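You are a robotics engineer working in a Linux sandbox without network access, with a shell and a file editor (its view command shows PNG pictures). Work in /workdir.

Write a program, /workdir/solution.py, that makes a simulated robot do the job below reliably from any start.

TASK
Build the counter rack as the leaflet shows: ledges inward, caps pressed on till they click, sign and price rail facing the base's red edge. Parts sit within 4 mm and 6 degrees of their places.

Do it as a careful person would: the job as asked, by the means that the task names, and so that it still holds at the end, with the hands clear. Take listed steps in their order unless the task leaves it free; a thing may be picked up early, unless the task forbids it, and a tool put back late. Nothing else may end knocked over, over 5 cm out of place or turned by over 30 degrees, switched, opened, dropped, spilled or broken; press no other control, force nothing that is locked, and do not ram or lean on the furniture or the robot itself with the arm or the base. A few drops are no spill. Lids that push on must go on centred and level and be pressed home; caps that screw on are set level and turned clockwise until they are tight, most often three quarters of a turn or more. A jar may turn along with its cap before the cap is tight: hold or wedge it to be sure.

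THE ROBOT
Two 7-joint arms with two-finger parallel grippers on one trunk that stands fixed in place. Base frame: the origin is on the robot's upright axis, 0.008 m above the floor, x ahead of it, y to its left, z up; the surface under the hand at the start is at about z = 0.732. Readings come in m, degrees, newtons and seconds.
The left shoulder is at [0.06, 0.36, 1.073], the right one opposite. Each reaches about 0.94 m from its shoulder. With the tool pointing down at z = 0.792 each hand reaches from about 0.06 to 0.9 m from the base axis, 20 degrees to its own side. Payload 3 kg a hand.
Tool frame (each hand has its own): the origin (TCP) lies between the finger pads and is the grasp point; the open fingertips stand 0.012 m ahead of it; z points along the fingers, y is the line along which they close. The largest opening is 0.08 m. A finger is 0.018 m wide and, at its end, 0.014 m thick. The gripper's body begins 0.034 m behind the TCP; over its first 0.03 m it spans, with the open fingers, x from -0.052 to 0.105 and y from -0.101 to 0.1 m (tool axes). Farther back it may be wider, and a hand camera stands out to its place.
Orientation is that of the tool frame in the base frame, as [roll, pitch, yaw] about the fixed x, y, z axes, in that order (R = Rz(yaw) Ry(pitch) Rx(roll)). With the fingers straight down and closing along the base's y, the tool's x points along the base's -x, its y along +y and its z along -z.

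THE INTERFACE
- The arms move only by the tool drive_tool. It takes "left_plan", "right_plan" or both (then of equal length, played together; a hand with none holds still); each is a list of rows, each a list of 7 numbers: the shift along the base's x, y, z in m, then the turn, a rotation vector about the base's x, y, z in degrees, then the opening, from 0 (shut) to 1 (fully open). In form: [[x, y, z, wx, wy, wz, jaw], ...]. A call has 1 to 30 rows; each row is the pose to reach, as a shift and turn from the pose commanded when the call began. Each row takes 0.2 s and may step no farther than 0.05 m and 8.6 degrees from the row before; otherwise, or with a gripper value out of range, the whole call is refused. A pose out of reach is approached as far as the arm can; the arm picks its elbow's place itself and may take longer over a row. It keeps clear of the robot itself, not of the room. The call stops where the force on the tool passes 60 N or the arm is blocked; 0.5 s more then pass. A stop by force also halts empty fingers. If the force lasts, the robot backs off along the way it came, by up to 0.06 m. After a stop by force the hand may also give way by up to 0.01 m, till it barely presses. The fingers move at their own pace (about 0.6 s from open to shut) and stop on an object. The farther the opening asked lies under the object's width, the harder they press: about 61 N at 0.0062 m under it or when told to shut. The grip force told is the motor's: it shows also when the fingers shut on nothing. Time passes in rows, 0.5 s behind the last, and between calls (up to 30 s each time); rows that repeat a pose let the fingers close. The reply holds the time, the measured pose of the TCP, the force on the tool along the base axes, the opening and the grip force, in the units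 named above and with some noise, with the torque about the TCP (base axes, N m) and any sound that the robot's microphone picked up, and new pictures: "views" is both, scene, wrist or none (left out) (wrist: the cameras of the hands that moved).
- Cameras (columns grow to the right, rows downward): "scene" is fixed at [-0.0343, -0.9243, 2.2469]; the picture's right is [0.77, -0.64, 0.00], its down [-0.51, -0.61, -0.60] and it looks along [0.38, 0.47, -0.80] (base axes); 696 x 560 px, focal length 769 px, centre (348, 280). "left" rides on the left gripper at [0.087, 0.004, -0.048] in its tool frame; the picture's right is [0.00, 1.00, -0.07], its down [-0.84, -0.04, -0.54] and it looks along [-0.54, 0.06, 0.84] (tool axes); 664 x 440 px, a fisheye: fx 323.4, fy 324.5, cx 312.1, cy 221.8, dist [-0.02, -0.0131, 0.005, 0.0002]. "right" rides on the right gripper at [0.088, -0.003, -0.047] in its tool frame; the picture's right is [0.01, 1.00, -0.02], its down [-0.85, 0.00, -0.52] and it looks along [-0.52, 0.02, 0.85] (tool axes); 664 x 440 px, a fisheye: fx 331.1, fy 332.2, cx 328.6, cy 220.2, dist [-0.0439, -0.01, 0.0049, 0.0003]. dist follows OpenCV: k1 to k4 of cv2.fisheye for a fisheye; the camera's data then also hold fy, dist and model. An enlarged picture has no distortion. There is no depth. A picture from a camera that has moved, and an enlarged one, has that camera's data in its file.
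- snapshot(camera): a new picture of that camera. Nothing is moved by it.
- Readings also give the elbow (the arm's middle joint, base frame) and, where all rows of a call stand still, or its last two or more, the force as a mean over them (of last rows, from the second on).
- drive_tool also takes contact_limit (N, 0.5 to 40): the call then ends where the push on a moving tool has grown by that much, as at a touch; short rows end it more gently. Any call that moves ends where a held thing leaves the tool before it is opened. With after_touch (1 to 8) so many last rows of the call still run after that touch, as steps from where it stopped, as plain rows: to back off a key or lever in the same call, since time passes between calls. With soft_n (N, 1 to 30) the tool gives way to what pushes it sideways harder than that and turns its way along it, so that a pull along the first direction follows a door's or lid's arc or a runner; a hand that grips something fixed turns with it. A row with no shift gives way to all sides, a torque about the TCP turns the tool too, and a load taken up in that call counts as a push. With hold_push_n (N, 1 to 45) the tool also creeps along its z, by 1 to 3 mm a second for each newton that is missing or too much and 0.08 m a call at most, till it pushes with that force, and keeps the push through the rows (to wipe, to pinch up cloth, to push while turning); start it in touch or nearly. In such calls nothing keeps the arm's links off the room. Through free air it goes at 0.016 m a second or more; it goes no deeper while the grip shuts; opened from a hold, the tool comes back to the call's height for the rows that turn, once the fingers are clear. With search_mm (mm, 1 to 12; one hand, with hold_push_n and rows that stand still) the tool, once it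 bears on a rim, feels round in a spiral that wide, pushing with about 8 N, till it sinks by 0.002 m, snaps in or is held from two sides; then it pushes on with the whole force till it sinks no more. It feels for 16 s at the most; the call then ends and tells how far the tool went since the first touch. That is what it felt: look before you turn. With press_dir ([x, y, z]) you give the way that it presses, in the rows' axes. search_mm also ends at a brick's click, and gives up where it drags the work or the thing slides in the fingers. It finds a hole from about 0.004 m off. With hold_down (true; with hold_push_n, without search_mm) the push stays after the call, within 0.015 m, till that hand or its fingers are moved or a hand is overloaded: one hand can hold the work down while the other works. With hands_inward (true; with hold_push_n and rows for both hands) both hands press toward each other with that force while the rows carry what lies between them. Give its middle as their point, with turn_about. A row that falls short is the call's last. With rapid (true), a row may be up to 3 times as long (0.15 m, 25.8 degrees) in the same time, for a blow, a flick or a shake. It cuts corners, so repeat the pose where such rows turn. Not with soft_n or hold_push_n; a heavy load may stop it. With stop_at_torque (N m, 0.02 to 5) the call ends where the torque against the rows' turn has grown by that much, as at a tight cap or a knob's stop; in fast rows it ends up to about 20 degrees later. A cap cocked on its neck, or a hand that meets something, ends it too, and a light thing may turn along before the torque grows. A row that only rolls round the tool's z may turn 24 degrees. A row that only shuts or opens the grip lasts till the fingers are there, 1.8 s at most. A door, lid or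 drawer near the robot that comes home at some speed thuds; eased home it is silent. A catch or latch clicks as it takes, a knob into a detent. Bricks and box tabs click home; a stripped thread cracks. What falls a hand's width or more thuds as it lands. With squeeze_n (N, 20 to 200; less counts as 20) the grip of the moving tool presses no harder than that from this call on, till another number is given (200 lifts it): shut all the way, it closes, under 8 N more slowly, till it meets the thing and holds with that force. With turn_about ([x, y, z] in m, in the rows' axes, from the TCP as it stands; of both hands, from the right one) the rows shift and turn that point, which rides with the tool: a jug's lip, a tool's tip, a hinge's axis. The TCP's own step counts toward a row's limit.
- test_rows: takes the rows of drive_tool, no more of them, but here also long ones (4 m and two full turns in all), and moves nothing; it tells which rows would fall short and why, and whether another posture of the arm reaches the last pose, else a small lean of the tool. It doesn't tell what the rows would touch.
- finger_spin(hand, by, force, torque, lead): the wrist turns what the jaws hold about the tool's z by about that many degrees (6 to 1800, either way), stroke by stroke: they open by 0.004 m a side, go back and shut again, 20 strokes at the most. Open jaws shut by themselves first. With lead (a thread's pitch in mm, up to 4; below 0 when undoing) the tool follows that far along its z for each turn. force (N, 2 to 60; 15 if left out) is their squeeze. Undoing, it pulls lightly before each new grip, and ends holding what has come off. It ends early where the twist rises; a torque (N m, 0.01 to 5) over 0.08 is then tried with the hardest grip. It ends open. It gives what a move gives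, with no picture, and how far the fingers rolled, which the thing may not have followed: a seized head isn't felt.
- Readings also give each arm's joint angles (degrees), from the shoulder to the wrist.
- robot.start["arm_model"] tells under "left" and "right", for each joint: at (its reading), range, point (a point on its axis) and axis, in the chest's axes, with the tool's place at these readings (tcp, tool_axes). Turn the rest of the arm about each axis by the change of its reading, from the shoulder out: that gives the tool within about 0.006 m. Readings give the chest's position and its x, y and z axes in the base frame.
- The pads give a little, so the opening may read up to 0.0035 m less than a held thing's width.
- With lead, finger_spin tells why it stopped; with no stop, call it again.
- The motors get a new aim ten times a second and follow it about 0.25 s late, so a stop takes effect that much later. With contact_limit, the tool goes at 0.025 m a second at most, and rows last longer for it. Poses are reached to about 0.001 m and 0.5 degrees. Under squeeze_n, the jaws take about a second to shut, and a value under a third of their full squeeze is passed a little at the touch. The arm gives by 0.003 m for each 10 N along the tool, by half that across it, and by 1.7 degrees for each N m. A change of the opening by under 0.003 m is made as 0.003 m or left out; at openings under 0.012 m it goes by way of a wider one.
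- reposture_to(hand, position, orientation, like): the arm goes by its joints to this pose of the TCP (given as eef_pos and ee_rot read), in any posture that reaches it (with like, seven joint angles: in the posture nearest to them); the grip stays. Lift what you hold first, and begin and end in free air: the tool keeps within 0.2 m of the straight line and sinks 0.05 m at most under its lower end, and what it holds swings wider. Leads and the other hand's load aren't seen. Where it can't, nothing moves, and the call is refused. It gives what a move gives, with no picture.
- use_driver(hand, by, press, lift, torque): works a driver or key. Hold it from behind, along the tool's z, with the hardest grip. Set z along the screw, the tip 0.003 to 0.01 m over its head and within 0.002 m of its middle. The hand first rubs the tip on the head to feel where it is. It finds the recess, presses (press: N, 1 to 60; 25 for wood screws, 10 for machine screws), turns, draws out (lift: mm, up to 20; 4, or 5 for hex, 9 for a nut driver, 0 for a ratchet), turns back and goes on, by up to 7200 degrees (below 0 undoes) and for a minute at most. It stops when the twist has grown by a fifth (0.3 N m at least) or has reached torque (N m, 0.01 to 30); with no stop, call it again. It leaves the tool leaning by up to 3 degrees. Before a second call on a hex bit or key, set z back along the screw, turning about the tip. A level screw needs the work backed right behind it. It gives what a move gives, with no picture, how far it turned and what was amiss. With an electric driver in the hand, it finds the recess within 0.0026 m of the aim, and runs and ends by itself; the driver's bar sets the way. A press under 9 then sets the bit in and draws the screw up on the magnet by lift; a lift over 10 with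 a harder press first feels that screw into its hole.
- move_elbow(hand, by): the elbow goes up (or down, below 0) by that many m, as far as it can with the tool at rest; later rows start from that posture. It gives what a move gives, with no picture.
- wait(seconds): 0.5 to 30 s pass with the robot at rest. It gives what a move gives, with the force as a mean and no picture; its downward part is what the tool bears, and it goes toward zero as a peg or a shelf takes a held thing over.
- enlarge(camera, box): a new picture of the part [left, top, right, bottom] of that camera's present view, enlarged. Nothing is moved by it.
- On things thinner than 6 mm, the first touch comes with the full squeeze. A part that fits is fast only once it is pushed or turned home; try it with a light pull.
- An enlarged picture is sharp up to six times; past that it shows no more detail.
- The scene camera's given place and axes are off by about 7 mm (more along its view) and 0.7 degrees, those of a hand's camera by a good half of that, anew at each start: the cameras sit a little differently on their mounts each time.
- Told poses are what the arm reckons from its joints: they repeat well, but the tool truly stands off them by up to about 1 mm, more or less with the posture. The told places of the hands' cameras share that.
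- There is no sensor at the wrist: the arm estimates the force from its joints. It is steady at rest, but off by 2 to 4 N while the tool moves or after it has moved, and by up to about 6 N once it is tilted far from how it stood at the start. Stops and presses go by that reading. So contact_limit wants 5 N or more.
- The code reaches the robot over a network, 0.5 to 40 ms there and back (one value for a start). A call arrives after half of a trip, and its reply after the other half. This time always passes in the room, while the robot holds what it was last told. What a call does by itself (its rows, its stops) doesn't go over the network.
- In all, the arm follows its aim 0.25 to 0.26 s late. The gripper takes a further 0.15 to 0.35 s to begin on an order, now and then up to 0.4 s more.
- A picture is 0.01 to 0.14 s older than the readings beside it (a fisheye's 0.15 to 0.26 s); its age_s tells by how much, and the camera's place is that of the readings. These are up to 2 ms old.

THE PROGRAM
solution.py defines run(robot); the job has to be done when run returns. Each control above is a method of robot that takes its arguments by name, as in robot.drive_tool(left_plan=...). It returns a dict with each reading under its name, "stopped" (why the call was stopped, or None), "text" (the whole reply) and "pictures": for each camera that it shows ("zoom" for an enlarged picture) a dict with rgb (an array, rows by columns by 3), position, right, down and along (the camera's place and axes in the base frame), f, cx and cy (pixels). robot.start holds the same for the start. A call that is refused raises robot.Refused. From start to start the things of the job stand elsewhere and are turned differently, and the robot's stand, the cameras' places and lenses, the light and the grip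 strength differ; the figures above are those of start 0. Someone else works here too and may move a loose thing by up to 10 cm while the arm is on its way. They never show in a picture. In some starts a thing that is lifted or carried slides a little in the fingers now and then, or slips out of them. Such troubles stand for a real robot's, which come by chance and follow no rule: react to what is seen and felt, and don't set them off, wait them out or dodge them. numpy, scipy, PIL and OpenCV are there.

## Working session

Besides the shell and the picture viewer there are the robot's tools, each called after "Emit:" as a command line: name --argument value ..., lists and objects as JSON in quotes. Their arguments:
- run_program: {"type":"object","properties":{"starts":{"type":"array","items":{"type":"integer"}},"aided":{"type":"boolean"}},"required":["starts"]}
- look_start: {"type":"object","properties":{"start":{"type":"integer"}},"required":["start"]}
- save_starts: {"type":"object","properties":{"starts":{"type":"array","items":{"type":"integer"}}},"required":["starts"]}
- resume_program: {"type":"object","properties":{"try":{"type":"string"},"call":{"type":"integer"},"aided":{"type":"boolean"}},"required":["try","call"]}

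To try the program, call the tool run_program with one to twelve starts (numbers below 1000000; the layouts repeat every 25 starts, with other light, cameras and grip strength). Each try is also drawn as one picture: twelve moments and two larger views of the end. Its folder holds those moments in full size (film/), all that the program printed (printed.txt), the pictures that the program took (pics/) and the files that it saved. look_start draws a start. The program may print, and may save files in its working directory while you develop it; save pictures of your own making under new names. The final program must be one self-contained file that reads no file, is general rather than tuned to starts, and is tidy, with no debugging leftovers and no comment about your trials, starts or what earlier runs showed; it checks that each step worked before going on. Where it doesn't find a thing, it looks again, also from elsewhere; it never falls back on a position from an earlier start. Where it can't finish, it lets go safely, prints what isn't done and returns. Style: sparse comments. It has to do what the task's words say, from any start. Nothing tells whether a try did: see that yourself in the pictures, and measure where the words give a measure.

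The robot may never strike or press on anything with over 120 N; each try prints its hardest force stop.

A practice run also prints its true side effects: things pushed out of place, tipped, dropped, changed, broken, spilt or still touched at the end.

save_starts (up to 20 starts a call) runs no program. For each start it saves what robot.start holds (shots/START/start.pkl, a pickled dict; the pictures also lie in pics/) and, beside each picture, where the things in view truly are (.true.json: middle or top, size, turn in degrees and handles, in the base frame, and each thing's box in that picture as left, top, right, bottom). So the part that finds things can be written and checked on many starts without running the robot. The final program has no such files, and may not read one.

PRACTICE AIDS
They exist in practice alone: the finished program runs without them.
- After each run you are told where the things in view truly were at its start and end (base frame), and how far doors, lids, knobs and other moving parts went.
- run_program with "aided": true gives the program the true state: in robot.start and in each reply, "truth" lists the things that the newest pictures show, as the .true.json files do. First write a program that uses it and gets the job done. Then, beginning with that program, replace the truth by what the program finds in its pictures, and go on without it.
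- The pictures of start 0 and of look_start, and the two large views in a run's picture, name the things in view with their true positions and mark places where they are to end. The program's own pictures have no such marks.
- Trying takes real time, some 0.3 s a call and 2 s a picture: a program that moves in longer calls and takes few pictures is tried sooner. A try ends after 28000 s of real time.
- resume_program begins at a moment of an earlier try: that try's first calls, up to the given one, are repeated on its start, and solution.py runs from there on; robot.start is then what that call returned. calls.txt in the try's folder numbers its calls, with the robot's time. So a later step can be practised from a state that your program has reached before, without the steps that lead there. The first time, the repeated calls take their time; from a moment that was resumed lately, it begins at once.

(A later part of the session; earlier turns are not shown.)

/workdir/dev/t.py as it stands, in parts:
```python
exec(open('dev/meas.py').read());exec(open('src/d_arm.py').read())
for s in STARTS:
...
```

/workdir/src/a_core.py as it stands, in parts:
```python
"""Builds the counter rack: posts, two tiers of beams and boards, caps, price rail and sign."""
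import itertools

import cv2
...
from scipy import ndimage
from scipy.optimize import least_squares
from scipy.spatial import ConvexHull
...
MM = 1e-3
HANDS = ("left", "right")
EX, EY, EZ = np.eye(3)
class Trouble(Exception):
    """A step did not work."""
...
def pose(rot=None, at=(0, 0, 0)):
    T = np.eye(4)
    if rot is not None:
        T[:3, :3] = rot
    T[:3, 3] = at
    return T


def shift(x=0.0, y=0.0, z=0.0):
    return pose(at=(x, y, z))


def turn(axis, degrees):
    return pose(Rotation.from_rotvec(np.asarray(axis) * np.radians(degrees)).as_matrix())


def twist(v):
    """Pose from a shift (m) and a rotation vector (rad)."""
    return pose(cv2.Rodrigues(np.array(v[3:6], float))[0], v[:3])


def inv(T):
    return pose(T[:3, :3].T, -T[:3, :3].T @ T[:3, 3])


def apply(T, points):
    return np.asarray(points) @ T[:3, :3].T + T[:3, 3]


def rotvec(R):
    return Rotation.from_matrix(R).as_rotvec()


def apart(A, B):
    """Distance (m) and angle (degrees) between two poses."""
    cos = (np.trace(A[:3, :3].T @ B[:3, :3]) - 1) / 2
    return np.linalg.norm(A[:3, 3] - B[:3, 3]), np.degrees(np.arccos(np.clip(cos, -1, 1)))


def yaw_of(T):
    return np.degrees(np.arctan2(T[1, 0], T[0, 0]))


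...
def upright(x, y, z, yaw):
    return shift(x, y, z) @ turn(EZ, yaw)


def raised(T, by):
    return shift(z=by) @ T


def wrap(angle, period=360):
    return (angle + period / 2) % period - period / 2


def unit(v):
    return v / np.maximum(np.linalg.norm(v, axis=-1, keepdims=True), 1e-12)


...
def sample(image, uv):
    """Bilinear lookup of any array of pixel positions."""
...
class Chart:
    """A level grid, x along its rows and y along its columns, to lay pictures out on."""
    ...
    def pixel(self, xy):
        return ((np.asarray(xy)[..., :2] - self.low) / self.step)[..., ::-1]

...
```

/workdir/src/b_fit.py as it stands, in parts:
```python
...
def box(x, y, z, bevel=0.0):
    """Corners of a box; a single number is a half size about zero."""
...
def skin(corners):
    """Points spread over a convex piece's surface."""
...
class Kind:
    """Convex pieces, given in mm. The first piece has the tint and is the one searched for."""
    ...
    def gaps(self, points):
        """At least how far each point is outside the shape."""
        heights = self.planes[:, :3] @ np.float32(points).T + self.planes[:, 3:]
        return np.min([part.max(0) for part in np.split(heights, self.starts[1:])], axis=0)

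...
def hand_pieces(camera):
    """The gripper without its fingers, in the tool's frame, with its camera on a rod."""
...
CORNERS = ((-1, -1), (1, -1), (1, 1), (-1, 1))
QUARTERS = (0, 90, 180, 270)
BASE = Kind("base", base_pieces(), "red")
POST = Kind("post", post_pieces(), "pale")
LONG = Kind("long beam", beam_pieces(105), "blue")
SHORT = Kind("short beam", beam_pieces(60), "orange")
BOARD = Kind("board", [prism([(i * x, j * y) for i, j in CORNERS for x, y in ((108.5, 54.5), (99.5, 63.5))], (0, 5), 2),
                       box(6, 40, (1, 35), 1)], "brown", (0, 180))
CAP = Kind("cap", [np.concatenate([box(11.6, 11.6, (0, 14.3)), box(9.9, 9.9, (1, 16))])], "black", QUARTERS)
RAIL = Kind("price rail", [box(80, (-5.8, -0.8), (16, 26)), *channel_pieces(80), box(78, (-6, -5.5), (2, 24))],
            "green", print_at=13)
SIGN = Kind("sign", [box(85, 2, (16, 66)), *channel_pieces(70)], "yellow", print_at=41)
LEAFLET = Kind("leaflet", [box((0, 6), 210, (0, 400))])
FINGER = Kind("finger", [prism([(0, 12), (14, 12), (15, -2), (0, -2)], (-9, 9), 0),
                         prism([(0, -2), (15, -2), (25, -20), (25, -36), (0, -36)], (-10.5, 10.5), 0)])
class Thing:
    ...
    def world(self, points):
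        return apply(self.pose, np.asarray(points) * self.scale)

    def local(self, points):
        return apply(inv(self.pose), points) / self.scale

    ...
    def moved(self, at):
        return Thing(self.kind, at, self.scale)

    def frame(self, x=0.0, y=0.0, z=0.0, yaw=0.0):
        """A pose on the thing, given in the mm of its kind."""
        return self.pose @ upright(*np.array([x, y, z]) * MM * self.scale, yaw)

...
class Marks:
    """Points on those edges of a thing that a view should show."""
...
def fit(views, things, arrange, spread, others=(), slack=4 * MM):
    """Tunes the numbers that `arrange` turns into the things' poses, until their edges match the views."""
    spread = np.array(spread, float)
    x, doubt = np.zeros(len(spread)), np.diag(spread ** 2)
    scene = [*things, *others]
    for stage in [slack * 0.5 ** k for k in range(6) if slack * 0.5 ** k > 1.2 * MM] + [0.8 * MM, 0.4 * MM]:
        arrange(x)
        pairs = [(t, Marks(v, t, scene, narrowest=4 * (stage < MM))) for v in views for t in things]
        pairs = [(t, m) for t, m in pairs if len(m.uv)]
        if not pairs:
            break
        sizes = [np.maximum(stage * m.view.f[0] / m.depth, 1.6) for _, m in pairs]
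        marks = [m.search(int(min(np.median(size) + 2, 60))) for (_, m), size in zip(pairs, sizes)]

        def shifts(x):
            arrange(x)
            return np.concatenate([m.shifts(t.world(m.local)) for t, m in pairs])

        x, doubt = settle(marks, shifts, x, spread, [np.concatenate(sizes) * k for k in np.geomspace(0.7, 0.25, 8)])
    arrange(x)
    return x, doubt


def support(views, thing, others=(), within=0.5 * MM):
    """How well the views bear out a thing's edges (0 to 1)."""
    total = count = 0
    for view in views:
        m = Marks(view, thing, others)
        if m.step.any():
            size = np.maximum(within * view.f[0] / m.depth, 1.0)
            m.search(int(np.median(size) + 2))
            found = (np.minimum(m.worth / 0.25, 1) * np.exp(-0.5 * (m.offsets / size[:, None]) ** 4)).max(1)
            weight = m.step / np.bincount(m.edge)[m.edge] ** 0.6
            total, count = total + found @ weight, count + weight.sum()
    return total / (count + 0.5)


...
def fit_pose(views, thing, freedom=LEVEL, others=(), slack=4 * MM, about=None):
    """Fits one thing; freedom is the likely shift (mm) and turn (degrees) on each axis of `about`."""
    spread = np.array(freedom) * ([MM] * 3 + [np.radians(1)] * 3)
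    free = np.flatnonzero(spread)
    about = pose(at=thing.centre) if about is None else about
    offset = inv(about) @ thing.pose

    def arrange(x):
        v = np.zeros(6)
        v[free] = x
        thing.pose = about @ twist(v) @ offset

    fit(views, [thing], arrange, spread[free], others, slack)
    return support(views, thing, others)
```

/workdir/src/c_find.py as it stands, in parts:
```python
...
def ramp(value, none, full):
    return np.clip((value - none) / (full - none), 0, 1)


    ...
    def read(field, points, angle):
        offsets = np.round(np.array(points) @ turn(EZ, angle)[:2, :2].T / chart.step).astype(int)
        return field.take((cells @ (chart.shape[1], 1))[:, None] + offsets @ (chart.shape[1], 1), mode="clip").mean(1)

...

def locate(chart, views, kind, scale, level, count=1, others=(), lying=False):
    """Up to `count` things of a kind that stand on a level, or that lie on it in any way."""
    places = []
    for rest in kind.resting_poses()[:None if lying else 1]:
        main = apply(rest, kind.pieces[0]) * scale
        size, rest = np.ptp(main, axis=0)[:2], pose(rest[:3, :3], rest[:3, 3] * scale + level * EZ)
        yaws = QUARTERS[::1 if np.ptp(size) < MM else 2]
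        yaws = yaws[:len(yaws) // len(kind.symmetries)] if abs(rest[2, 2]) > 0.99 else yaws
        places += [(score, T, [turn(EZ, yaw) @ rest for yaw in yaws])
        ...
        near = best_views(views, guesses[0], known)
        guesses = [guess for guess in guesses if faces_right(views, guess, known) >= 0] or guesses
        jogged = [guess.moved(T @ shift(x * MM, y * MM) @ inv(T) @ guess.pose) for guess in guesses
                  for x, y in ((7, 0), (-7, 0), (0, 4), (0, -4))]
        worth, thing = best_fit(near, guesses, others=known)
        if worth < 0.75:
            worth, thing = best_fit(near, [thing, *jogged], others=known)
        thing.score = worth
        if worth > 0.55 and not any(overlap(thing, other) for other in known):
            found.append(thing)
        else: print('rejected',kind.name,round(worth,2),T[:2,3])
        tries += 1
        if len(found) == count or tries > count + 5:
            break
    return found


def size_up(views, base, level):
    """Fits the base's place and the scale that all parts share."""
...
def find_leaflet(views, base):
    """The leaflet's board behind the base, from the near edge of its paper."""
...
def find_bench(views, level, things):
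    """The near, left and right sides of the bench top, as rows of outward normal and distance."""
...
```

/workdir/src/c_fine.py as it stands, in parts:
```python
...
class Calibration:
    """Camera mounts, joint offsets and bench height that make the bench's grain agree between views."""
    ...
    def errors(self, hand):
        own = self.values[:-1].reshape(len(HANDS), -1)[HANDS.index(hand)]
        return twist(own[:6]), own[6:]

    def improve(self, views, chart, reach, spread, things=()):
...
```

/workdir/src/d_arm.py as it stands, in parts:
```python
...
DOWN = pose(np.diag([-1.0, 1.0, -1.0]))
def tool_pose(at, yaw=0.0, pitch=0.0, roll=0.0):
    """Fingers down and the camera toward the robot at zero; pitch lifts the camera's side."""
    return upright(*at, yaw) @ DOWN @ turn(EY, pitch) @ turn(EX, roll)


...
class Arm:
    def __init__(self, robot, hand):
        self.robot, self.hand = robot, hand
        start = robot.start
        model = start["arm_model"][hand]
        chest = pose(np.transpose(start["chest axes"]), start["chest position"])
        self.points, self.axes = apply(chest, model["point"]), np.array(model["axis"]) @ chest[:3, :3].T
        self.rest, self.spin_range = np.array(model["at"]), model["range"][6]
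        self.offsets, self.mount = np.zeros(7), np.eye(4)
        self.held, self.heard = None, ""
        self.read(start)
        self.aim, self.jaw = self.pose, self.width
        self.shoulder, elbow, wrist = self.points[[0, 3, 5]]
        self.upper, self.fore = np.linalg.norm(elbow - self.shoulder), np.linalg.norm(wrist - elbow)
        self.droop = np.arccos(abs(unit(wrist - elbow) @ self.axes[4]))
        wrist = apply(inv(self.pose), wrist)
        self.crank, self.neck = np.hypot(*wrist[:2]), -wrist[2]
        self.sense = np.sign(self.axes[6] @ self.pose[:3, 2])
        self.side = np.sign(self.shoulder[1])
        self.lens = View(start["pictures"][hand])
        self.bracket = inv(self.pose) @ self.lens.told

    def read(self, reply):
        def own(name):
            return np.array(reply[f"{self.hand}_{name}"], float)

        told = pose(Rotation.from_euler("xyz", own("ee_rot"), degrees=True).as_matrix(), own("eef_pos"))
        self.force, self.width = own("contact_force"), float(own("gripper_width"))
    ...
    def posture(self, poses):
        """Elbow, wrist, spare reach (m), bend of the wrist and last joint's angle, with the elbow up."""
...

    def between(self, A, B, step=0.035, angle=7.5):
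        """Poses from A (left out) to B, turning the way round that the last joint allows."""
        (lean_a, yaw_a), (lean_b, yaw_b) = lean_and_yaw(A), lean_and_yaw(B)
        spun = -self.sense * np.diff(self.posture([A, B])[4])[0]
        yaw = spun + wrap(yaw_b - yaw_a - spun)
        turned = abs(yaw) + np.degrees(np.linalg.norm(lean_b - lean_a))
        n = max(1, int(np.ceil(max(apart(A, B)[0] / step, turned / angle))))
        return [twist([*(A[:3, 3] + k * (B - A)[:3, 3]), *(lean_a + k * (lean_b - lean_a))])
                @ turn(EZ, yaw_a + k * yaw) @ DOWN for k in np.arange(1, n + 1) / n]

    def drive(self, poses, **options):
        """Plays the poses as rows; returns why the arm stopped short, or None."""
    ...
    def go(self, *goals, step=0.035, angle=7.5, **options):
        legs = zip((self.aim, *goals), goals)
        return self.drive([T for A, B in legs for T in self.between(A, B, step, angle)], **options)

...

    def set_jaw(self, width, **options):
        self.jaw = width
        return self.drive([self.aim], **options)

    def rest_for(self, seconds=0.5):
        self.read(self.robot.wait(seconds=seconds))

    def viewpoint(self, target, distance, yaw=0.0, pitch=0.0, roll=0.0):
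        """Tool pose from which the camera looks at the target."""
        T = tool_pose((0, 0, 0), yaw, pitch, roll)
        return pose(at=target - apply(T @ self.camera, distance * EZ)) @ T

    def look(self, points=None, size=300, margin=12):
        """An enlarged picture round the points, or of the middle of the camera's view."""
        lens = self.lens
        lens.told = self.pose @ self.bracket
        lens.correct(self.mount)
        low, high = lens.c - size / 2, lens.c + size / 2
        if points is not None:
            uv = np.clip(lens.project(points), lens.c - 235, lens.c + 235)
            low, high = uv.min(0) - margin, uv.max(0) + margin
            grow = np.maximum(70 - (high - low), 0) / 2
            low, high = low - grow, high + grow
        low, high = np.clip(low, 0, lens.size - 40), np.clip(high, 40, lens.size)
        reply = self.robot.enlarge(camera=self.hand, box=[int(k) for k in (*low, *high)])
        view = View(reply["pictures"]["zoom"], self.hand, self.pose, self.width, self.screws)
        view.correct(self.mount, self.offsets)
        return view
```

```bash
cd /workdir && python3 - <<'E'
s=open('src/d_arm.py').read()
s=s.replace('''        self.held, self.heard = None, ""
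''','''        self.held, self.grip, self.heard = None, np.eye(4), ""
''')
s=s.replace('''        self.bracket = inv(self.pose) @ self.lens.told
''','''        self.bracket = inv(self.pose) @ self.lens.told
        self.tune(np.eye(4), np.zeros(7))

    def tune(self, mount, offsets):
        self.mount, self.offsets = mount, offsets
        self.body = Kind("hand", hand_pieces(self.camera))
''').replace("self.offsets, self.mount = np.zeros(7), np.eye(4)","self.offsets = np.zeros(7)")
s=s.replace("def between(self, A, B, step=0.035, angle=7.5):","def between(self, A, B, step, angle, eased=False):")
s=s.replace('''        return [twist([*(A[:3, 3] + k * (B - A)[:3, 3]), *(lean_a + k * (lean_b - lean_a))])
                @ turn(EZ, yaw_a + k * yaw) @ DOWN for k in np.arange(1, n + 1) / n]
''','''        paces = [0.3, 0.7] + [1] * (n - 2) + [0.6, 0.25] if eased else [1] * n
        return [twist([*(A[:3, 3] + k * (B - A)[:3, 3]), *(lean_a + k * (lean_b - lean_a))])
                @ turn(EZ, yaw_a + k * yaw) @ DOWN for k in np.cumsum(paces) / sum(paces)]
''')
i=s.index('    def go(');j=s.index('    def set_jaw')
s=s[:i]+'''    def go(self, *goals, step=0.035):
        legs = [(A, B) for A, B in zip((self.aim, *goals), goals) if not np.allclose(A, B)]
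        stopped = self.drive([T for A, B in legs for T in self.between(A, B, step, 7.5, eased=True)])
        if stopped:
            raise Trouble(f"the {self.hand} arm stopped on its way ({stopped})")

    def feel(self, goal, limit=6, step=4 * MM, **options):
        """Goes slowly, and tells whether a touch ended the move."""
        return bool(self.drive(self.between(self.aim, goal, step, 2), contact_limit=limit, **options))

    def trim(self, within=0.45 * MM):
        """Takes out what the tool, or the far corners of what it holds, stand off their aim."""
        goal = self.aim
        points = self.held.moved(self.grip).corners if self.held else box(0.03, 0.03, 0.0)
        for _ in range(5):
            miss = (np.abs(apply(goal, points) - apply(self.pose, points)) * (1, 1, 0.4)).max()
            if miss < within:
                break
            gain = 1.0 if miss > 1.5 * MM else 0.55
            turned = rotvec(goal[:3, :3] @ self.pose[:3, :3].T)
            step = twist(gain * np.append((goal - self.pose)[:3, 3], turned))
            if self.drive([pose(step[:3, :3] @ self.aim[:3, :3], self.aim[:3, 3] + step[:3, 3])]):
                return
        self.aim = goal

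'''+s[j:]
s=s.replace('''        lens = self.lens
''','''        self.rest_for()
        lens = self.lens
''').replace("size=300, margin=12","size=380, margin=15").replace("grow = np.maximum(70 - (high - low), 0) / 2","grow = np.maximum(110 - (high - low), 0) / 2")
open('src/d_arm.py','w').write(s)
s=open('src/a_core.py').read()
s=s.replace("import itertools\n","import functools\nimport itertools\nfrom collections import namedtuple\n").replace("import least_squares","import linear_sum_assignment")
open('src/a_core.py','w').write(s)
E
cat > src/e_plan.py <<'E'


# ---------------------------------------------------------------- planning

AMPLE = 25 * MM


class Room:
    """What a hand and its load have to keep clear of."""

    def __init__(self, things, level):
        cloud = np.concatenate([np.zeros((1, 3)), *(thing.world(thing.kind.skin) for thing in things)])
        self.cloud, self.level = np.ascontiguousarray(cloud[np.argsort(cloud[:, 2])].T), level

    def near(self, corners, margin=AMPLE):
        low, high = corners.min(0) - margin, corners.max(0) + margin
        x, y, _ = above = self.cloud[:, np.searchsorted(self.cloud[2], low[2]):]
        return above[:, (x > low[0]) & (x < high[0]) & (y > low[1]) & (y < high[1])].T

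    def gap(self, thing):
        corners = thing.corners
        points = self.near(corners)
        nearest = thing.kind.gaps(thing.local(points)).min() if len(points) else AMPLE
        return min(nearest, corners[:, 2].min() - self.level, AMPLE)

    def finger_gap(self, tool, width):
        return min(self.gap(Thing(FINGER, tool @ side @ shift(y=width / 2))) for side in BOARD.symmetries)

    def hand_gap(self, arm, tool):
        gap = self.gap(Thing(arm.body, tool))
        flange = apply(tool, [-arm.neck * EZ])
        if len(self.near(flange + box(0.3, 0.3, 0.1))):
            elbow, wrist = arm.posture(tool)[:2]
            balls = np.concatenate([(flange + wrist) / 2, wrist + np.linspace(0, 0.6, 5)[:, None] * (elbow - wrist)])
            points = self.near(balls, 0.065 + AMPLE)
            gap = np.linalg.norm(points[:, None] - balls, axis=2).min(initial=gap + 0.065) - 0.065
        return gap

    def arm_gap(self, arm, tool):
        load = self.gap(arm.held.moved(tool @ arm.grip)) if arm.held else AMPLE
        return min(load, self.hand_gap(arm, tool), self.finger_gap(tool, max(arm.jaw, arm.width)))

    def route(self, arm, start, goal):
        """Corner poses of a short, clear way to the goal, or None."""
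        ends = [(T, self.arm_gap(arm, T) - 1.5 * MM) for T in (start, goal)]
        limit = max(1.0, *arm.strain([start, goal]) + 0.02)

        def clear(A, B, margin):
            poses = arm.between(A, B, 0.012, 4)
            return arm.strain(poses).max() <= limit and all(
                self.arm_gap(arm, T) >= min(margin, *(gap + 10 * margin * apart(T, end)[0] for end, gap in ends))
                for T in poses[::3] + poses[1::3] + poses[2::3])

        def corners(T):
            inward = unit((arm.shoulder - T[:3, 3]) * (1, 1, 0))
            return [pose(at=up * EZ + back * inward) @ T for up in (0, 0.04, 0.08, 0.12, 0.17, 0.23, 0.3)
                    for back in (0, 0.05, 0.14) if not up or T[2, 3] + up < self.level + 0.46]

        def length(*way):
            return sum(np.linalg.norm((A - B)[:3, 3]) + 0.02 * np.any(A != B) for A, B in zip(way, way[1:]))

        firsts, lasts = corners(start), corners(goal)
        pairs = sorted(np.ndindex(len(firsts), len(lasts)), key=lambda k: length(start, firsts[k[0]], lasts[k[1]], goal))
        for margin in (20 * MM, 6 * MM):
            leaves = functools.cache(lambda i: clear(start, firsts[i], margin))
            arrives = functools.cache(lambda j: clear(lasts[j], goal, margin))
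            for i, j in pairs:
                if leaves(i) and arrives(j) and clear(firsts[i], lasts[j], margin):
                    return [firsts[i], lasts[j], goal]
        return None


# tool: where the tool goes, in the thing's frame. grip: the thing in the tool's frame once the pads have squared it.
Grasp = namedtuple("Grasp", "tool grip width cost")


@functools.cache
def grasps_for(kind, scale):
    grasps = []

    def add(x, y, z, yaws, width, pitches, cost=0.0, roll=0):
        for yaw, pitch in itertools.product(yaws, pitches):
            at = np.array([x, y, z]) * MM * scale
            tool, squared = (tool_pose(at, yaw, pitch, k) @ shift(z=-7 * MM) for k in (roll, 0))
            beyond_view = apply(inv(squared), kind.corners * scale)[:, 0].max() > 0.082
            grasps.append(Grasp(tool, inv(squared), width * MM * scale,
                                cost + abs(x + y) / 80 + (abs(pitch) + 3 * abs(roll)) / 40 + 1.5 * beyond_view))

    if kind in (LONG, SHORT):
        spots = range(-96, 97, 12) if kind is LONG else (0, *(side * x for x in range(16, 49, 4) for side in (-1, 1)))
        for x, (z, cost) in itertools.product(spots, ((14, 0), (19, 0.4), (22, 1))):
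            add(x, 0, z, (0, 180), 5, range(-30, 31, 10 if kind is LONG else 5), cost)
    elif kind is POST:
        for z, cost in ((160, 0), (163, 0.3)):
            add(0, 0, z, QUARTERS, 18, range(-45, 46, 5), cost)
    elif kind is BOARD:
        for y in (-20, 0, 20):
            add(0, y, 22, (90, 270), 12, range(-30, 31, 10))
    elif kind is CAP:
        for z, cost in ((8.5, 0), (11, 0.3)):
            add(0, 0, z, QUARTERS, 23.2, range(-30, 31, 10), cost)
    elif kind is BASE:
        for i, j in CORNERS:
            add(70 * i, 115 * j, 25, QUARTERS, 26.6, range(-20, 21, 10))
    else:
        middle, size = (k(kind.pieces[0], axis=0) / MM for k in (np.mean, np.ptp))
        top = middle[2] + size[2] / 2
        for x, roll in itertools.product(range(-70, 71, 10), range(-24, 25, 4)):
            add(x, middle[1], top - (3 if roll or kind is RAIL else 10), (0, 180), size[1], range(-30, 31, 10), roll=roll)
    return grasps


def opening(grasp, wide=True):
    return grasp.width + (11 if wide else 6) * MM


def crowding(gap, least, enough):
    """What a gap costs: nothing if it is enough, and no end under the least."""
    return np.inf if gap < least else 3 * max(0, (enough - gap) / (enough - least)) ** 2


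class Station:
    """A run of poses that a thing is to be taken from or brought along, and what each grasp costs there."""

    def __init__(self, room, arm, thing, way, squared=True):
        self.room, self.arm, self.grasps = room, arm, grasps_for(thing.kind, thing.scale)
        self.tools = np.array(way)[None] @ np.array([inv(g.grip) if squared else g.tool for g in self.grasps])[:, None]
        strain = arm.strain(self.tools).reshape(len(self.grasps), -1).max(1)
        self.effort = np.where(strain < 0.95, 2 * strain ** 3, np.inf)
        self.crowding = functools.cache(self.crowding)

    def crowding(self, k):
        cost, last = 0.0, self.tools[k, -1]
        for tool in self.tools[k, ::-1]:
            cost = max(cost, crowding(self.room.hand_gap(self.arm, tool), 1.5 * MM, 8 * MM))
            if cost == np.inf:
                return cost
        return cost + crowding(self.room.finger_gap(last, opening(self.grasps[k], False)), 0.8 * MM, 3 * MM)


def best_grasp(*stations):
    """Cost and the grasp that serves all the stations best; None if no grasp does."""
    grasps = stations[0].grasps
    floor = sum(station.effort for station in stations) + [grasp.cost for grasp in grasps]
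    best = np.inf, None
    for k in np.argsort(floor):
        cost = floor[k]
        if cost >= best[0]:
            break
        for station in stations:
            cost += station.crowding(k) if cost < best[0] else 0
        if cost < best[0]:
            best = cost, grasps[k]
    return best
E
cat > src/f_rack.py <<'E'


# ---------------------------------------------------------------- the rack

TIERS = (47, 137)
CAP_DEPTH = 12.5
SIDES = ("right", "rear", "left", "front")


class Seat:
    """A part's place in the rack. The way in is given as (outward, upward) in mm, and ends where it is let go."""

    def __init__(self, name, kind, place, way):
        self.name, self.kind, self.place, self.steps = name, kind, place, way
        self.thing = None

    def way(self, symmetry):
        return [pose(at=up * MM * EZ) @ self.place() @ shift(y=-out * MM) @ symmetry for out, up in self.steps]

    def misfit(self, thing):
        """How far the thing's corners stand off their places at most."""
        return min(np.linalg.norm(thing.corners - thing.moved(self.place() @ symmetry).corners, axis=1).max()
                   for symmetry in self.kind.symmetries)


class Rack:
    """The leaflet's steps, each a list of seats that are filled from one kind of part."""

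    def __init__(self, base):
        self.base, fill = base, functools.partial
        self.posts = [Seat(f"post {k + 1}", POST, fill(base.frame, 70 * i, 115 * j, 12, 90 * k), [(0, 60), (0, 36), (0, 0)])
                      for k, (i, j) in enumerate(CORNERS)]
        self.steps = [self.posts]
        for tier, height in zip(("lower", "upper"), TIERS):
            beams = []
            for k, side in enumerate(SIDES):
                way = [(16, 150), (16, 21), (0, 21), (0, 1 if k % 2 else 8)] if tier == "lower" else [(0, 65), (0, 42), (0, 0)]
                beams.append(Seat(f"{tier} {side} beam", LONG if k % 2 else SHORT, fill(self.beam_place, k, height), way))
            way = [(0, 150), (0, 130), (0, 109), (0, 18), (0, 0)] if tier == "lower" else [(0, 60), (0, 39), (0, 18), (0, 0)]
            self.steps += [beams[0::2], beams[1::2], [Seat(f"{tier} board", BOARD, fill(self.board_place, height), way)]]
        way = [(0, 50), (0, 18), (0, 0)]
        self.steps += [[Seat(f"cap {k + 1}", CAP, fill(self.place_on, post, 173 - CAP_DEPTH), way)
                        for k, post in enumerate(self.posts)],
                       [Seat("price rail", RAIL, fill(self.place_on, beams[3], 11), way)],
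                       [Seat("sign", SIGN, fill(self.place_on, beams[1], 11, 180), way)]]
        self.seats = sum(self.steps, [])

    @staticmethod
    def place_on(seat, height, yaw=0):
        return seat.thing.frame(z=height, yaw=yaw)

    def beam_place(self, k, height):
        a, b = (self.place_on(self.posts[n % 4], height)[:3, 3] for n in (k, k + 1))
        return upright(*(a + b) / 2, np.degrees(np.arctan2(*(b - a)[1::-1])))

    def board_place(self, height):
        rear, front = (self.beam_place(k, height) for k in (1, 3))
        return upright(*(rear + front)[:3, 3] / 2, yaw_of(rear) + wrap(yaw_of(front) - yaw_of(rear), 180) / 2)

    @property
    def things(self):
        return [self.base, *(seat.thing for seat in self.seats if seat.thing)]

    def carry(self, T):
        for thing in self.things:
            thing.pose = T @ thing.pose

    def track(self, views, others, slack=3 * MM):
        """Fits the rack as one body; returns how well the views bear it out."""
        things, centre = self.things, pose(at=self.base.centre)
        offsets = [inv(centre) @ thing.pose for thing in things]

        def arrange(x):
            for thing, offset in zip(things, offsets):
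                thing.pose = centre @ twist([x[0], x[1], 0, 0, 0, x[2]]) @ offset

        fit(views, things[:5], arrange, (slack, slack, 8 * slack), others, slack)
        return support(views, things[:5], others)
E
python3 - <<'E'
import os;os.chdir('/workdir')
s=open('src/b_fit.py').read()
s=s.replace("def support(views, thing, others","def support(views, things, others").replace("""    for view in views:
        m = Marks(view, thing, others)""","""    for view, thing in itertools.product(views, things):
        m = Marks(view, thing, others)""").replace("return support(views, thing, others)","return support(views, [thing], others)").replace("a thing's edges (0","the things' edges (0")
s=s.replace("scene = [*things, *others]","scene = list(dict.fromkeys([*things, *others]))")
s=s.replace('''FINGER = Kind''','''POST_STAND = Kind("post stand", [box(52, 52, (0, 12))])
POST_CUP = Kind("post stand", [box(14, 14, (-1, 22))])
SIGN_STAND = Kind("sign stand", [box(106, 26, (-18, -10)), box(89, 2.5, (-10, 13))])
FINGER = Kind''')
open('src/b_fit.py','w').write(s)
E
cat > src/g_job.py <<'E'


# ---------------------------------------------------------------- the job

# Where a hand looks (x, y to its own side, height over the bench), from how far, and its yaw and pitch.
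SURVEY = ((0.72, 0.52, 0, 0.45, 0, 10), (0.80, 0.47, 0.13, 0.38, 30, 0), (0.82, 0.38, 0.13, 0.38, 0, -3),
          (0.80, 0.33, 0.13, 0.38, -35, -3), (0.70, 0.22, 0, 0.48, 0, 20), (0.74, -0.02, 0, 0.45, -20, 3),
          (0.62, 0.10, 0, 0.34, -90, 25), (0.60, 0.22, 0, 0.36, -170, 25), (0.66, 0.32, 0, 0.42, -90, 0),
          (0.62, 0.34, 0, 0.36, 70, 15))
STOCK = ((POST, 4, 12), (LONG, 4, 0), (SHORT, 4, 0), (BOARD, 2, 0), (CAP, 4, 0), (RAIL, 1, 18), (SIGN, 1, 18))
BENCH = (0.43, -0.75), (1.02, 0.68)
CLEAR = 0.55


class Job:
    def __init__(self, robot):
        self.arms = {hand: Arm(robot, hand) for hand in HANDS}
        self.level, self.scale = 0.74, 1.0
        self.things, self.rack, self.sides = [], None, None

    # ------------------------------------------------------------ moving and looking

    @property
    def loose(self):
        return [thing for thing in self.things if thing.kind.tint and thing not in self.rack.things]

    def room(self, *without):
        away = [*without, *(arm.held for arm in self.arms.values())]
        return Room([thing for thing in self.things if thing not in away], self.level)

    def travel(self, arm, goal):
        for other in self.arms.values():
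            if other is not arm:
                self.park(other)
        self.follow(arm, goal)

    def follow(self, arm, goal):
        distance, angle = apart(arm.aim, arm.pose)
        if distance > 2 * MM or angle > 1:
            arm.aim = arm.pose
        way = self.room().route(arm, arm.aim, goal)
        if way is None:
            raise Trouble(f"the {arm.hand} arm has no clear way")
        arm.go(*way)

    def park(self, arm):
        home = tool_pose((0.38, arm.side * 0.55, 1.1))
        if apart(arm.aim, home)[0] > 0.01:
            self.follow(arm, home)

    def look(self, arm, points=None):
        view = arm.look(points)
        if arm.held:
            arm.held.pose = arm.pose @ arm.grip
        return view

    def inspect(self, arm, points, count=2, distance=0.25):
        """Pictures of the points from several sides."""
        target, room, views = (points.min(0) + points.max(0)) / 2, self.room(), []
        poses = np.array([arm.viewpoint(target, distance * far, yaw, pitch)
                          for far in (1, 1.25, 1.6) for yaw in range(0, 360, 20) for pitch in (-15, 0, 15)])
        eyes = (poses @ arm.camera)[:, :3, 3] - target
        strain = arm.strain(poses)
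        cost = np.where(strain < 0.7, strain / 3 + np.linalg.norm(eyes, axis=1) / distance - unit(eyes)[:, 2], np.inf)
        while len(views) < count:
            spins = arm.posture(poses)[4] - arm.posture(arm.aim)[4]
            k = np.argmin(cost + np.abs(spins) / 250 + 2 * np.linalg.norm((poses - arm.aim)[:, :3, 3], axis=1))
            if cost[k] == np.inf:
                raise Trouble("there is no free place to look from")
            cost[k] = np.inf
            if min(room.hand_gap(arm, poses[k]), room.finger_gap(poses[k], 0.08), room.arm_gap(arm, poses[k])) >= AMPLE:
                self.travel(arm, poses[k])
                if not arm.held and arm.jaw < 0.08:
                    arm.set_jaw(0.08)
                views.append(self.look(arm, points))
                cost += 3 * ramp(unit(eyes) @ unit(eyes[k]), 0.78, 1)
        return views

    def nearer_arm(self, point):
        return min(self.arms.values(), key=lambda arm: np.linalg.norm(arm.shoulder - point))

    def sweep(self):
        """Pictures of the whole bench."""
        views = []
        for arm in self.arms.values():
            arm.jaw = 0.08
            for x, y, z, distance, yaw, pitch in SURVEY:
                goal = arm.viewpoint(np.array([x, arm.side * y, self.level + z]), distance, arm.side * yaw, pitch)
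                if arm.strain(goal) < 1 and self.room().arm_gap(arm, goal) >= AMPLE:
                    self.travel(arm, goal)
                    views.append(arm.look())
        return views

    # ------------------------------------------------------------ taking stock

    def survey(self):
        views, calibration = self.sweep(), Calibration(self.level)
        calibration.improve(views, Chart(*BENCH, 1.4 * MM), 24, 1.5 * MM)
        chart = Chart(*BENCH, 2 * MM)
        bases = locate(chart, views, BASE, 0.98, calibration.level, least=0.2)
        if not bases:
            raise Trouble("the base is not in sight")
        base = bases[0]
        size_up(views, base, calibration.level)
        boards = locate(chart, views, BOARD, base.scale, calibration.level, 2, bases)
        calibration.improve(views, Chart(*BENCH, 0.8 * MM), 5, 0.2 * MM, bases + boards)
        for hand, arm in self.arms.items():
            arm.tune(*calibration.errors(hand))
        size_up(views, base, calibration.level)
        self.level, self.scale, self.rack = calibration.level, base.scale, Rack(base)
        self.things = [base, *find_leaflet(views, base)]
        for kind, count, height in STOCK:
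            level = self.level + height * MM * self.scale
            found = locate(chart, views, kind, self.scale, level, count, self.things)
            if len(found) < count:
                raise Trouble(f"only {len(found)} of {count} found: {kind.name}")
            self.things += found
            if kind is POST:
                middle = np.mean([post.pose[:2, 3] for post in found], axis=0)
                self.things.append(Thing(POST_STAND, upright(*middle, self.level, yaw_of(found[0].pose)), self.scale))
            if height:
                self.things += [Thing(POST_CUP if kind is POST else SIGN_STAND, t.pose, self.scale) for t in found]
        self.sides = find_bench(views, self.level, self.loose)

    def confirm(self, views, thing):
        """Refits a loose thing; False if the views don't show it there."""
        before = thing.pose
        worth = fit_pose(views, thing, (2, 2, 0, 0, 0, 2), self.things, 3 * MM)
        print('   confirm',thing.kind.name,round(worth,2),(thing.pose-before)[:2,3]*1e3,round(apart(thing.pose,before)[1],2))
        if worth < CLEAR:
            thing.pose = before
        return worth >= CLEAR

    def find_again(self, thing):
        others = [other for other in self.things if other is not thing]
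        centre = np.append(thing.centre[:2], self.level)
        views = self.inspect(self.nearer_arm(centre), centre + box(0.2, 0.2, 0.0), 3, 0.36)
        if self.confirm(views, thing):
            return
        found = locate(Chart(centre - 0.25, centre + 0.25, 2 * MM), views, thing.kind, self.scale, self.level, 1, others, True)
        found = found or locate(Chart(*BENCH, 2 * MM), self.sweep(), thing.kind, self.scale, self.level, 1, others, True)
        if not found:
            raise Trouble(f"a {thing.kind.name} is lost")
        thing.pose = found[0].pose

    def check_rack(self, arm, count=2):
        """Looks the rack over and refits it and its posts."""
        views = self.inspect(arm, np.concatenate([thing.corners for thing in self.rack.things]), count, 0.3)
        before=self.rack.base.pose
        worth = self.rack.track(views, self.things, 6 * MM)
        print('   rack',round(worth,2),(self.rack.base.pose-before)[:2,3]*1e3,round(apart(self.rack.base.pose,before)[1],2))
        if worth < CLEAR:
            raise Trouble("the rack is not where it was")
        for seat in self.rack.posts:
            if seat.thing:
                seat.thing.pose = seat.place()
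                w=fit_pose(views, seat.thing, (0.05, 0.05, 0, 0.5, 0.5, 0.5), self.things, 3 * MM, seat.place())
                print('     ',seat.name,round(w,2),apply(inv(seat.place()),seat.thing.world([0,0,.173]))[:2]*1e3,round(yaw_of(inv(seat.place())@seat.thing.pose),1))
        return views

    # ------------------------------------------------------------ handling

    def source(self, arm, thing, *without):
        return Station(self.room(*without), arm, thing, [raised(thing.pose, 0.04), thing.pose], squared=False)

    def reach_for(self, arm, thing, grasp):
        """Brings the open fingers round the thing, after a last look at it."""
        self.travel(arm, raised(thing.pose, 0.04) @ grasp.tool)
        if not self.confirm([self.look(arm, thing.corners)], thing):
            self.find_again(thing)
            raise Trouble(f"the {thing.kind.name} was not where it had been")
        tool = thing.pose @ grasp.tool
        arm.jaw = opening(grasp, self.room(thing).finger_gap(raised(tool, MM), opening(grasp)) > 3 * MM)
        arm.go(raised(tool, 0.024))
        arm.trim(0.6 * MM)
        if arm.feel(tool, step=5 * MM):
            arm.go(raised(arm.aim, 0.04))
            self.find_again(thing)
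            raise Trouble(f"the hand met something on its way to the {thing.kind.name}")

    def take(self, arm, thing, grasp):
        self.reach_for(arm, thing, grasp)
        arm.set_jaw(0.0)
        print('   width',arm.width*1e3,grasp.width*1e3,arm.force)
        if not -3.6 * MM < arm.width - grasp.width < 4.5 * MM or arm.width < MM:
            arm.set_jaw(opening(grasp, False))
            arm.go(raised(arm.aim, 0.04))
            self.find_again(thing)
            raise Trouble(f"the fingers missed the {thing.kind.name}")
        off = inv(arm.pose) @ thing.pose @ grasp.tool
        arm.held, arm.grip = thing, twist(np.append(off[:3, 3], rotvec(off[:3, :3])) * (1, 0, 1, 0, 1, 0)) @ grasp.grip
        arm.go(raised(arm.aim, 0.035), step=8 * MM)
        self.check_grip(arm, [self.look(arm, thing.moved(arm.pose @ arm.grip).corners)])

    def check_grip(self, arm, views):
        """Measures how the thing sits between the fingers."""
        thing, tool = arm.held, arm.pose
        if arm.width < MM:
            arm.held = None
            raise Trouble(f"the {thing.kind.name} slipped out of the fingers")
        w0=support(views,[thing],self.things)
        worth = fit_pose(views, thing, (2, 0.3, 2, 0.3, 2, 0.3), self.things, 2.5 * MM, tool)
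        D=inv(tool)@thing.pose@inv(arm.grip);print('   grip %.2f>%.2f'%(w0,worth),D[:3,3]*1e3,np.degrees(rotvec(D[:3,:3])))
        if worth > CLEAR:
            arm.grip = inv(tool) @ thing.pose

    def let_go(self, arm):
        arm.held.pose = arm.pose @ arm.grip
        arm.set_jaw(arm.width + 9 * MM)
        arm.held = None

    def insert(self, arm, seat, symmetry):
        """Brings the held thing along the seat's way, checking it against the rack before each narrow place."""
        thing = arm.held

        def goal(k):
            return seat.way(symmetry)[k] @ inv(arm.grip)

        self.travel(arm, goal(0))
        for k in range(len(seat.steps) - 1):
            if k == 0 or seat.steps[k][0] == seat.steps[k - 1][0]:
                views = [self.look(arm, np.concatenate([t.corners for t in self.rack.things + [thing.moved(arm.pose @ arm.grip)]]))]
                self.check_grip(arm, views)
                before=self.rack.base.pose
                worth = self.rack.track(views, self.things)
                print('   track',round(worth,2),(self.rack.base.pose-before)[:2,3]*1e3,round(apart(self.rack.base.pose,before)[1],2))
                arm.drive([goal(k)])
                arm.trim()
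            touched = arm.feel(goal(k + 1))
            D=inv(seat.way(symmetry)[k+1])@arm.pose@arm.grip;print('   leg',k,touched,D[:3,3]*1e3,np.degrees(rotvec(D[:3,:3])),arm.force)
            if touched and apart(arm.pose, goal(k + 1))[0] > 2.5 * MM:
                arm.go(*(goal(n) for n in range(k, -1, -1)), step=0.01)
                return False
        return True

    def mount(self, arm, seat, symmetry):
        thing = arm.held
        if not any(self.insert(arm, seat, symmetry) for _ in range(3)):
            raise Trouble(f"the {seat.name} does not go in")
        if thing.kind is CAP:
            arm.heard = ""
            arm.feel(raised(arm.aim, -0.01), 20, 2 * MM)
            print(arm.heard[:600]); print(inv(seat.place())@arm.pose@arm.grip)
        self.let_go(arm)
        arm.go(raised(arm.aim, (seat.steps[0][1] - 15) * MM), step=0.012)
        seat.thing, thing.pose = thing, seat.place() @ symmetry
        views = self.check_rack(arm)
        worth = fit_pose(views, thing, (2, 2, 2, 2, 2, 2), self.things, 4 * MM)
        D=inv(seat.place()@symmetry)@thing.pose;print('   seated',round(worth,2),'misfit %.1f'%(seat.misfit(thing)*1e3),D[:3,3]*1e3,np.degrees(rotvec(D[:3,:3])))

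    def choose(self, seats):
        """The next part to fit: arm, thing, grasp, seat and which way round."""
        kind = seats[0].kind
        things = [thing for thing in self.loose if thing.kind is kind]
        room, plans = self.room(*things), {}
        for arm in self.arms.values():
            sources = [self.source(arm, thing) for thing in things]
            for (j, seat), symmetry in itertools.product(enumerate(seats), kind.symmetries):
                target = Station(room, arm, things[0], seat.way(symmetry))
                for i, thing in enumerate(things):
                    cost, grasp = best_grasp(target, sources[i])
                    if cost < plans.get((i, j), (np.inf,))[0]:
                        plans[i, j] = cost, arm, thing, grasp, seat, symmetry
        costs = [[plans.get((i, j), (99,))[0] for j in range(len(seats))] for i in range(len(things))]
        print('   costs',np.round(costs,1).tolist())
        chosen = [plans[pair] for pair in zip(*linear_sum_assignment(costs)) if pair in plans]
        if not chosen:
            raise Trouble(f"no grasp brings a {kind.name} to its place")
        return min(chosen, key=lambda plan: np.linalg.norm(plan[2].centre - plan[1].shoulder))[1:]

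    # ------------------------------------------------------------ making room

    def on_bench(self, points, margin):
        return (points[..., :2] @ self.sides[:, :2].T - self.sides[:, 2]).max(-1) < -margin

    def free_places(self, thing, keep_clear=()):
        """Upright poses for the thing on bare bench, the nearest first."""
        chart = Chart(*BENCH, 4 * MM)
        free = np.uint8(self.on_bench(chart.xy, 0))
        for points in [*keep_clear, *(other.corners for other in self.things if other is not thing)]:
            cv2.fillConvexPoly(free, cv2.convexHull(np.int32(chart.pixel(points).round())), 0)
        space = np.float32(ndimage.distance_transform_edt(np.pad(free, 1))[1:-1, 1:-1] * chart.step)
        spots, places = chart.xy[::3, ::3].reshape(-1, 2), []
        for yaw in range(0, 360, 30):
            outline = thing.moved(turn(EZ, yaw)).world(np.vstack([thing.kind.skin[::40], thing.kind.corners]))
            least = sample(space, chart.pixel(spots[:, None] + outline[:, :2])).min(1)
            places += [upright(*spot, self.level, yaw) for spot in spots[least > 0.028]]
        return sorted(places, key=lambda T: np.dot(apart(T, thing.pose), (1, 3e-4)))

    def set_down(self, arm, place):
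        self.travel(arm, raised(place, 0.04) @ inv(arm.grip))
        self.check_grip(arm, [self.look(arm, arm.held.moved(arm.pose @ arm.grip).corners)])
        arm.go(raised(place, 6 * MM) @ inv(arm.grip))
        arm.feel(raised(place, -0.5 * MM) @ inv(arm.grip), step=2 * MM)
        self.let_go(arm)
        arm.go(raised(arm.aim, 0.04), step=0.012)

    def put_aside(self, thing, keep_clear):
        arm = self.arms["left" if thing.kind is BOARD else "right"]
        room, source = self.room(thing), self.source(arm, thing)
        for place in self.free_places(thing, keep_clear):
            if np.linalg.norm(place[:2, 3] - arm.shoulder[:2]) < 0.7:
                _, grasp = best_grasp(source, Station(room, arm, thing, [raised(place, 0.04), place]))
                if grasp:
                    print('aside',thing.kind.name,thing.pose[:2,3],place[:2,3])
                    self.take(arm, thing, grasp)
                    self.set_down(arm, place)
                    thing.pose = place
                    return
        raise Trouble(f"there is no room to put a {thing.kind.name} aside")

    def base_track(self):
        """Where to slide the base so that both hands reach it: its poses, the ground it covers and what lies there."""
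        base, best = self.rack.base, (np.inf,)
        outline = base.world(box(96 * MM + 0.014, 140 * MM + 0.014, 0.0))
        others = [(t, cv2.convexHull(np.float32(t.corners[:, :2]))) for t in self.things if t is not base]
        for x, y, bent in itertools.product(np.arange(0.57, 0.7, 0.01), np.arange(-0.1, 0.11, 0.01), (0, 1)):
            move = np.append((x, y) - base.pose[:2, 3], 0)
            if not self.on_bench(outline + move, 0).all():
                continue
            far = [np.linalg.norm((base.frame(70, across)[:3, 3] + move - self.arms[hand].shoulder)[:2])
                   for hand, across in (("right", 115), ("left", 0))]
            cost = sum((max(0, k - 0.76) / 0.018) ** 2 for k in far) + np.linalg.norm(move) + 0.1 * bent
            if cost < best[0]:
                moves = [0 * move, move * (1, 1 - bent, 1), move]
                ground = [np.vstack([base.corners + a, outline + b]) for a, b in zip(moves, moves[1:])]
                hulls = [cv2.convexHull(np.float32(points[:, :2])) for points in ground]
                in_way = [t for t, hull in others if any(cv2.intersectConvexConvex(hull * 1e3, h * 1e3)[0] for h in hulls)]
                cost += sum({LONG: 1, SHORT: 1.5, CAP: 1, BOARD: 3}.get(t.kind, np.inf) for t in in_way)
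                if cost < best[0]:
                    best = cost, [pose(at=m) @ base.pose for m in moves[1:]], ground, in_way
        if best[0] == np.inf:
            raise Trouble("the base can't be brought within reach")
        return best[1:]

    def bring_base(self):
        base = self.rack.base
        way, ground, in_way = self.base_track()
        print('base',base.pose[:2,3],[T[:2,3] for T in way],[t.kind.name for t in in_way])
        for thing in sorted(in_way, key=lambda t: t.centre[1]):
            self.put_aside(thing, ground)
        plans = [(*best_grasp(self.source(arm, base), Station(self.room(base), arm, base, way)), arm)
                 for arm in self.arms.values()]
        _, grasp, arm = min(plans, key=lambda plan: plan[0])
        self.reach_for(arm, base, grasp)
        arm.set_jaw(0.0)
        arm.go(*(raised(T, 5 * MM) @ grasp.tool for T in (base.pose, *way)), way[-1] @ grasp.tool, step=7 * MM)
        base.pose = way[-1]
        arm.set_jaw(opening(grasp))
        arm.go(raised(arm.aim, 0.04))
        views = self.inspect(arm, base.corners, 2, 0.33)
        base.pose = locate(Chart(*BENCH, 2 * MM), views, BASE, self.scale, self.level)[0].pose
        print('base off',apart(base.pose,way[-1]))
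        self.check_rack(self.arms["right"])

    def build(self):
        self.survey()
        self.bring_base()
        for step in self.rack.steps:
            while open_seats := [seat for seat in step if not seat.thing]:
                arm, thing, grasp, seat, symmetry = self.choose(open_seats)
                print(seat.name,arm.hand,thing.pose[:2,3],grasp.tool[:3,3]*1e3,grasp.tool[:3,2])
                self.take(arm, thing, grasp)
                self.mount(arm, seat, symmetry)


def run(robot):
    Job(robot).build()
E
cat > dev/debug.py <<'E'


# ---- debug harness
import pickle,time,traceback
np.set_printoptions(precision=2,suppress=True,linewidth=170)
_run=run;LOG=[];JOB=[];CALLS=[0]
_init=Job.__init__
def _i(self,robot): _init(self,robot);JOB.append(self)
Job.__init__=_i
_look=Arm.look
def _l(self,*a,**k):
    v=_look(self,*a,**k);j=JOB[0]
    d=dict(v.__dict__,cache={},rgb=cv2.imencode('.jpg',v.rgb,[cv2.IMWRITE_JPEG_QUALITY,97,cv2.IMWRITE_JPEG_SAMPLING_FACTOR,cv2.IMWRITE_JPEG_SAMPLING_FACTOR_444])[1])
    LOG.append(dict(view=d,call=CALLS[0],by=[f.name for f in traceback.extract_stack()[-6:-1]],held=j.things.index(self.held) if self.held else None,grip=self.grip,
        things=[(t.kind.name,t.pose,t.scale,len(t.kind.skin)) for t in j.things]))
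    return v
Arm.look=_l
class Spy:
    def __init__(self,robot): self._r=robot;self.start=robot.start;self.Refused=robot.Refused;self.f=open('trace.txt','w');self.truth=[]
    def __getattr__(self,name):
        def call(**k):
            r=getattr(self._r,name)(**k);CALLS[0]+=1
            h='left' if 'left_plan' in k else 'right'
            extra=[l for l in r['text'].split('\n') if not l.startswith(('left_','right_','time_s','chest'))]
            if name!='enlarge': print(CALLS[0],name,r.get('time_s'),traceback.extract_stack()[-3].name,h,r.get(h+'_eef_pos'),r.get(h+'_contact_force'),r.get(h+'_gripper_width'),r.get('stopped'),' '.join(extra)[:300],file=self.f)
            if r.get('truth'): self.truth.append((CALLS[0],r['truth']))
            return r
        return call
_print=print
def print(*a,**k):
    if 'file' in k: _print(*a,**k)
    else: _print('[%d/%d]'%(CALLS[0],len(LOG)),*a,**k)
def run(robot):
    spy=Spy(robot);t0=time.time();c0=time.process_time()
    try: _run(spy)
    except Exception: print(traceback.format_exc()[-1500:])
    pickle.dump(dict(log=LOG,truth=spy.truth),open('log.pkl','wb'));spy.f.close()
    _print(' '*2100,'\nreal %.0f cpu %.0f'%(time.time()-t0,time.process_time()-c0))
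E
cat > mk.sh <<'E'
cat src/*.py dev/debug.py > solution.py && python3 -c "import solution"
E
sed -i 's/count=1, others=(), lying=False):/count=1, others=(), lying=False, least=0.55):/; s/if worth > 0.55 and not any/if worth > least and not any/' src/c_find.py; sh mk.sh; python3 --version
```

```text
Python 3.13.15
```

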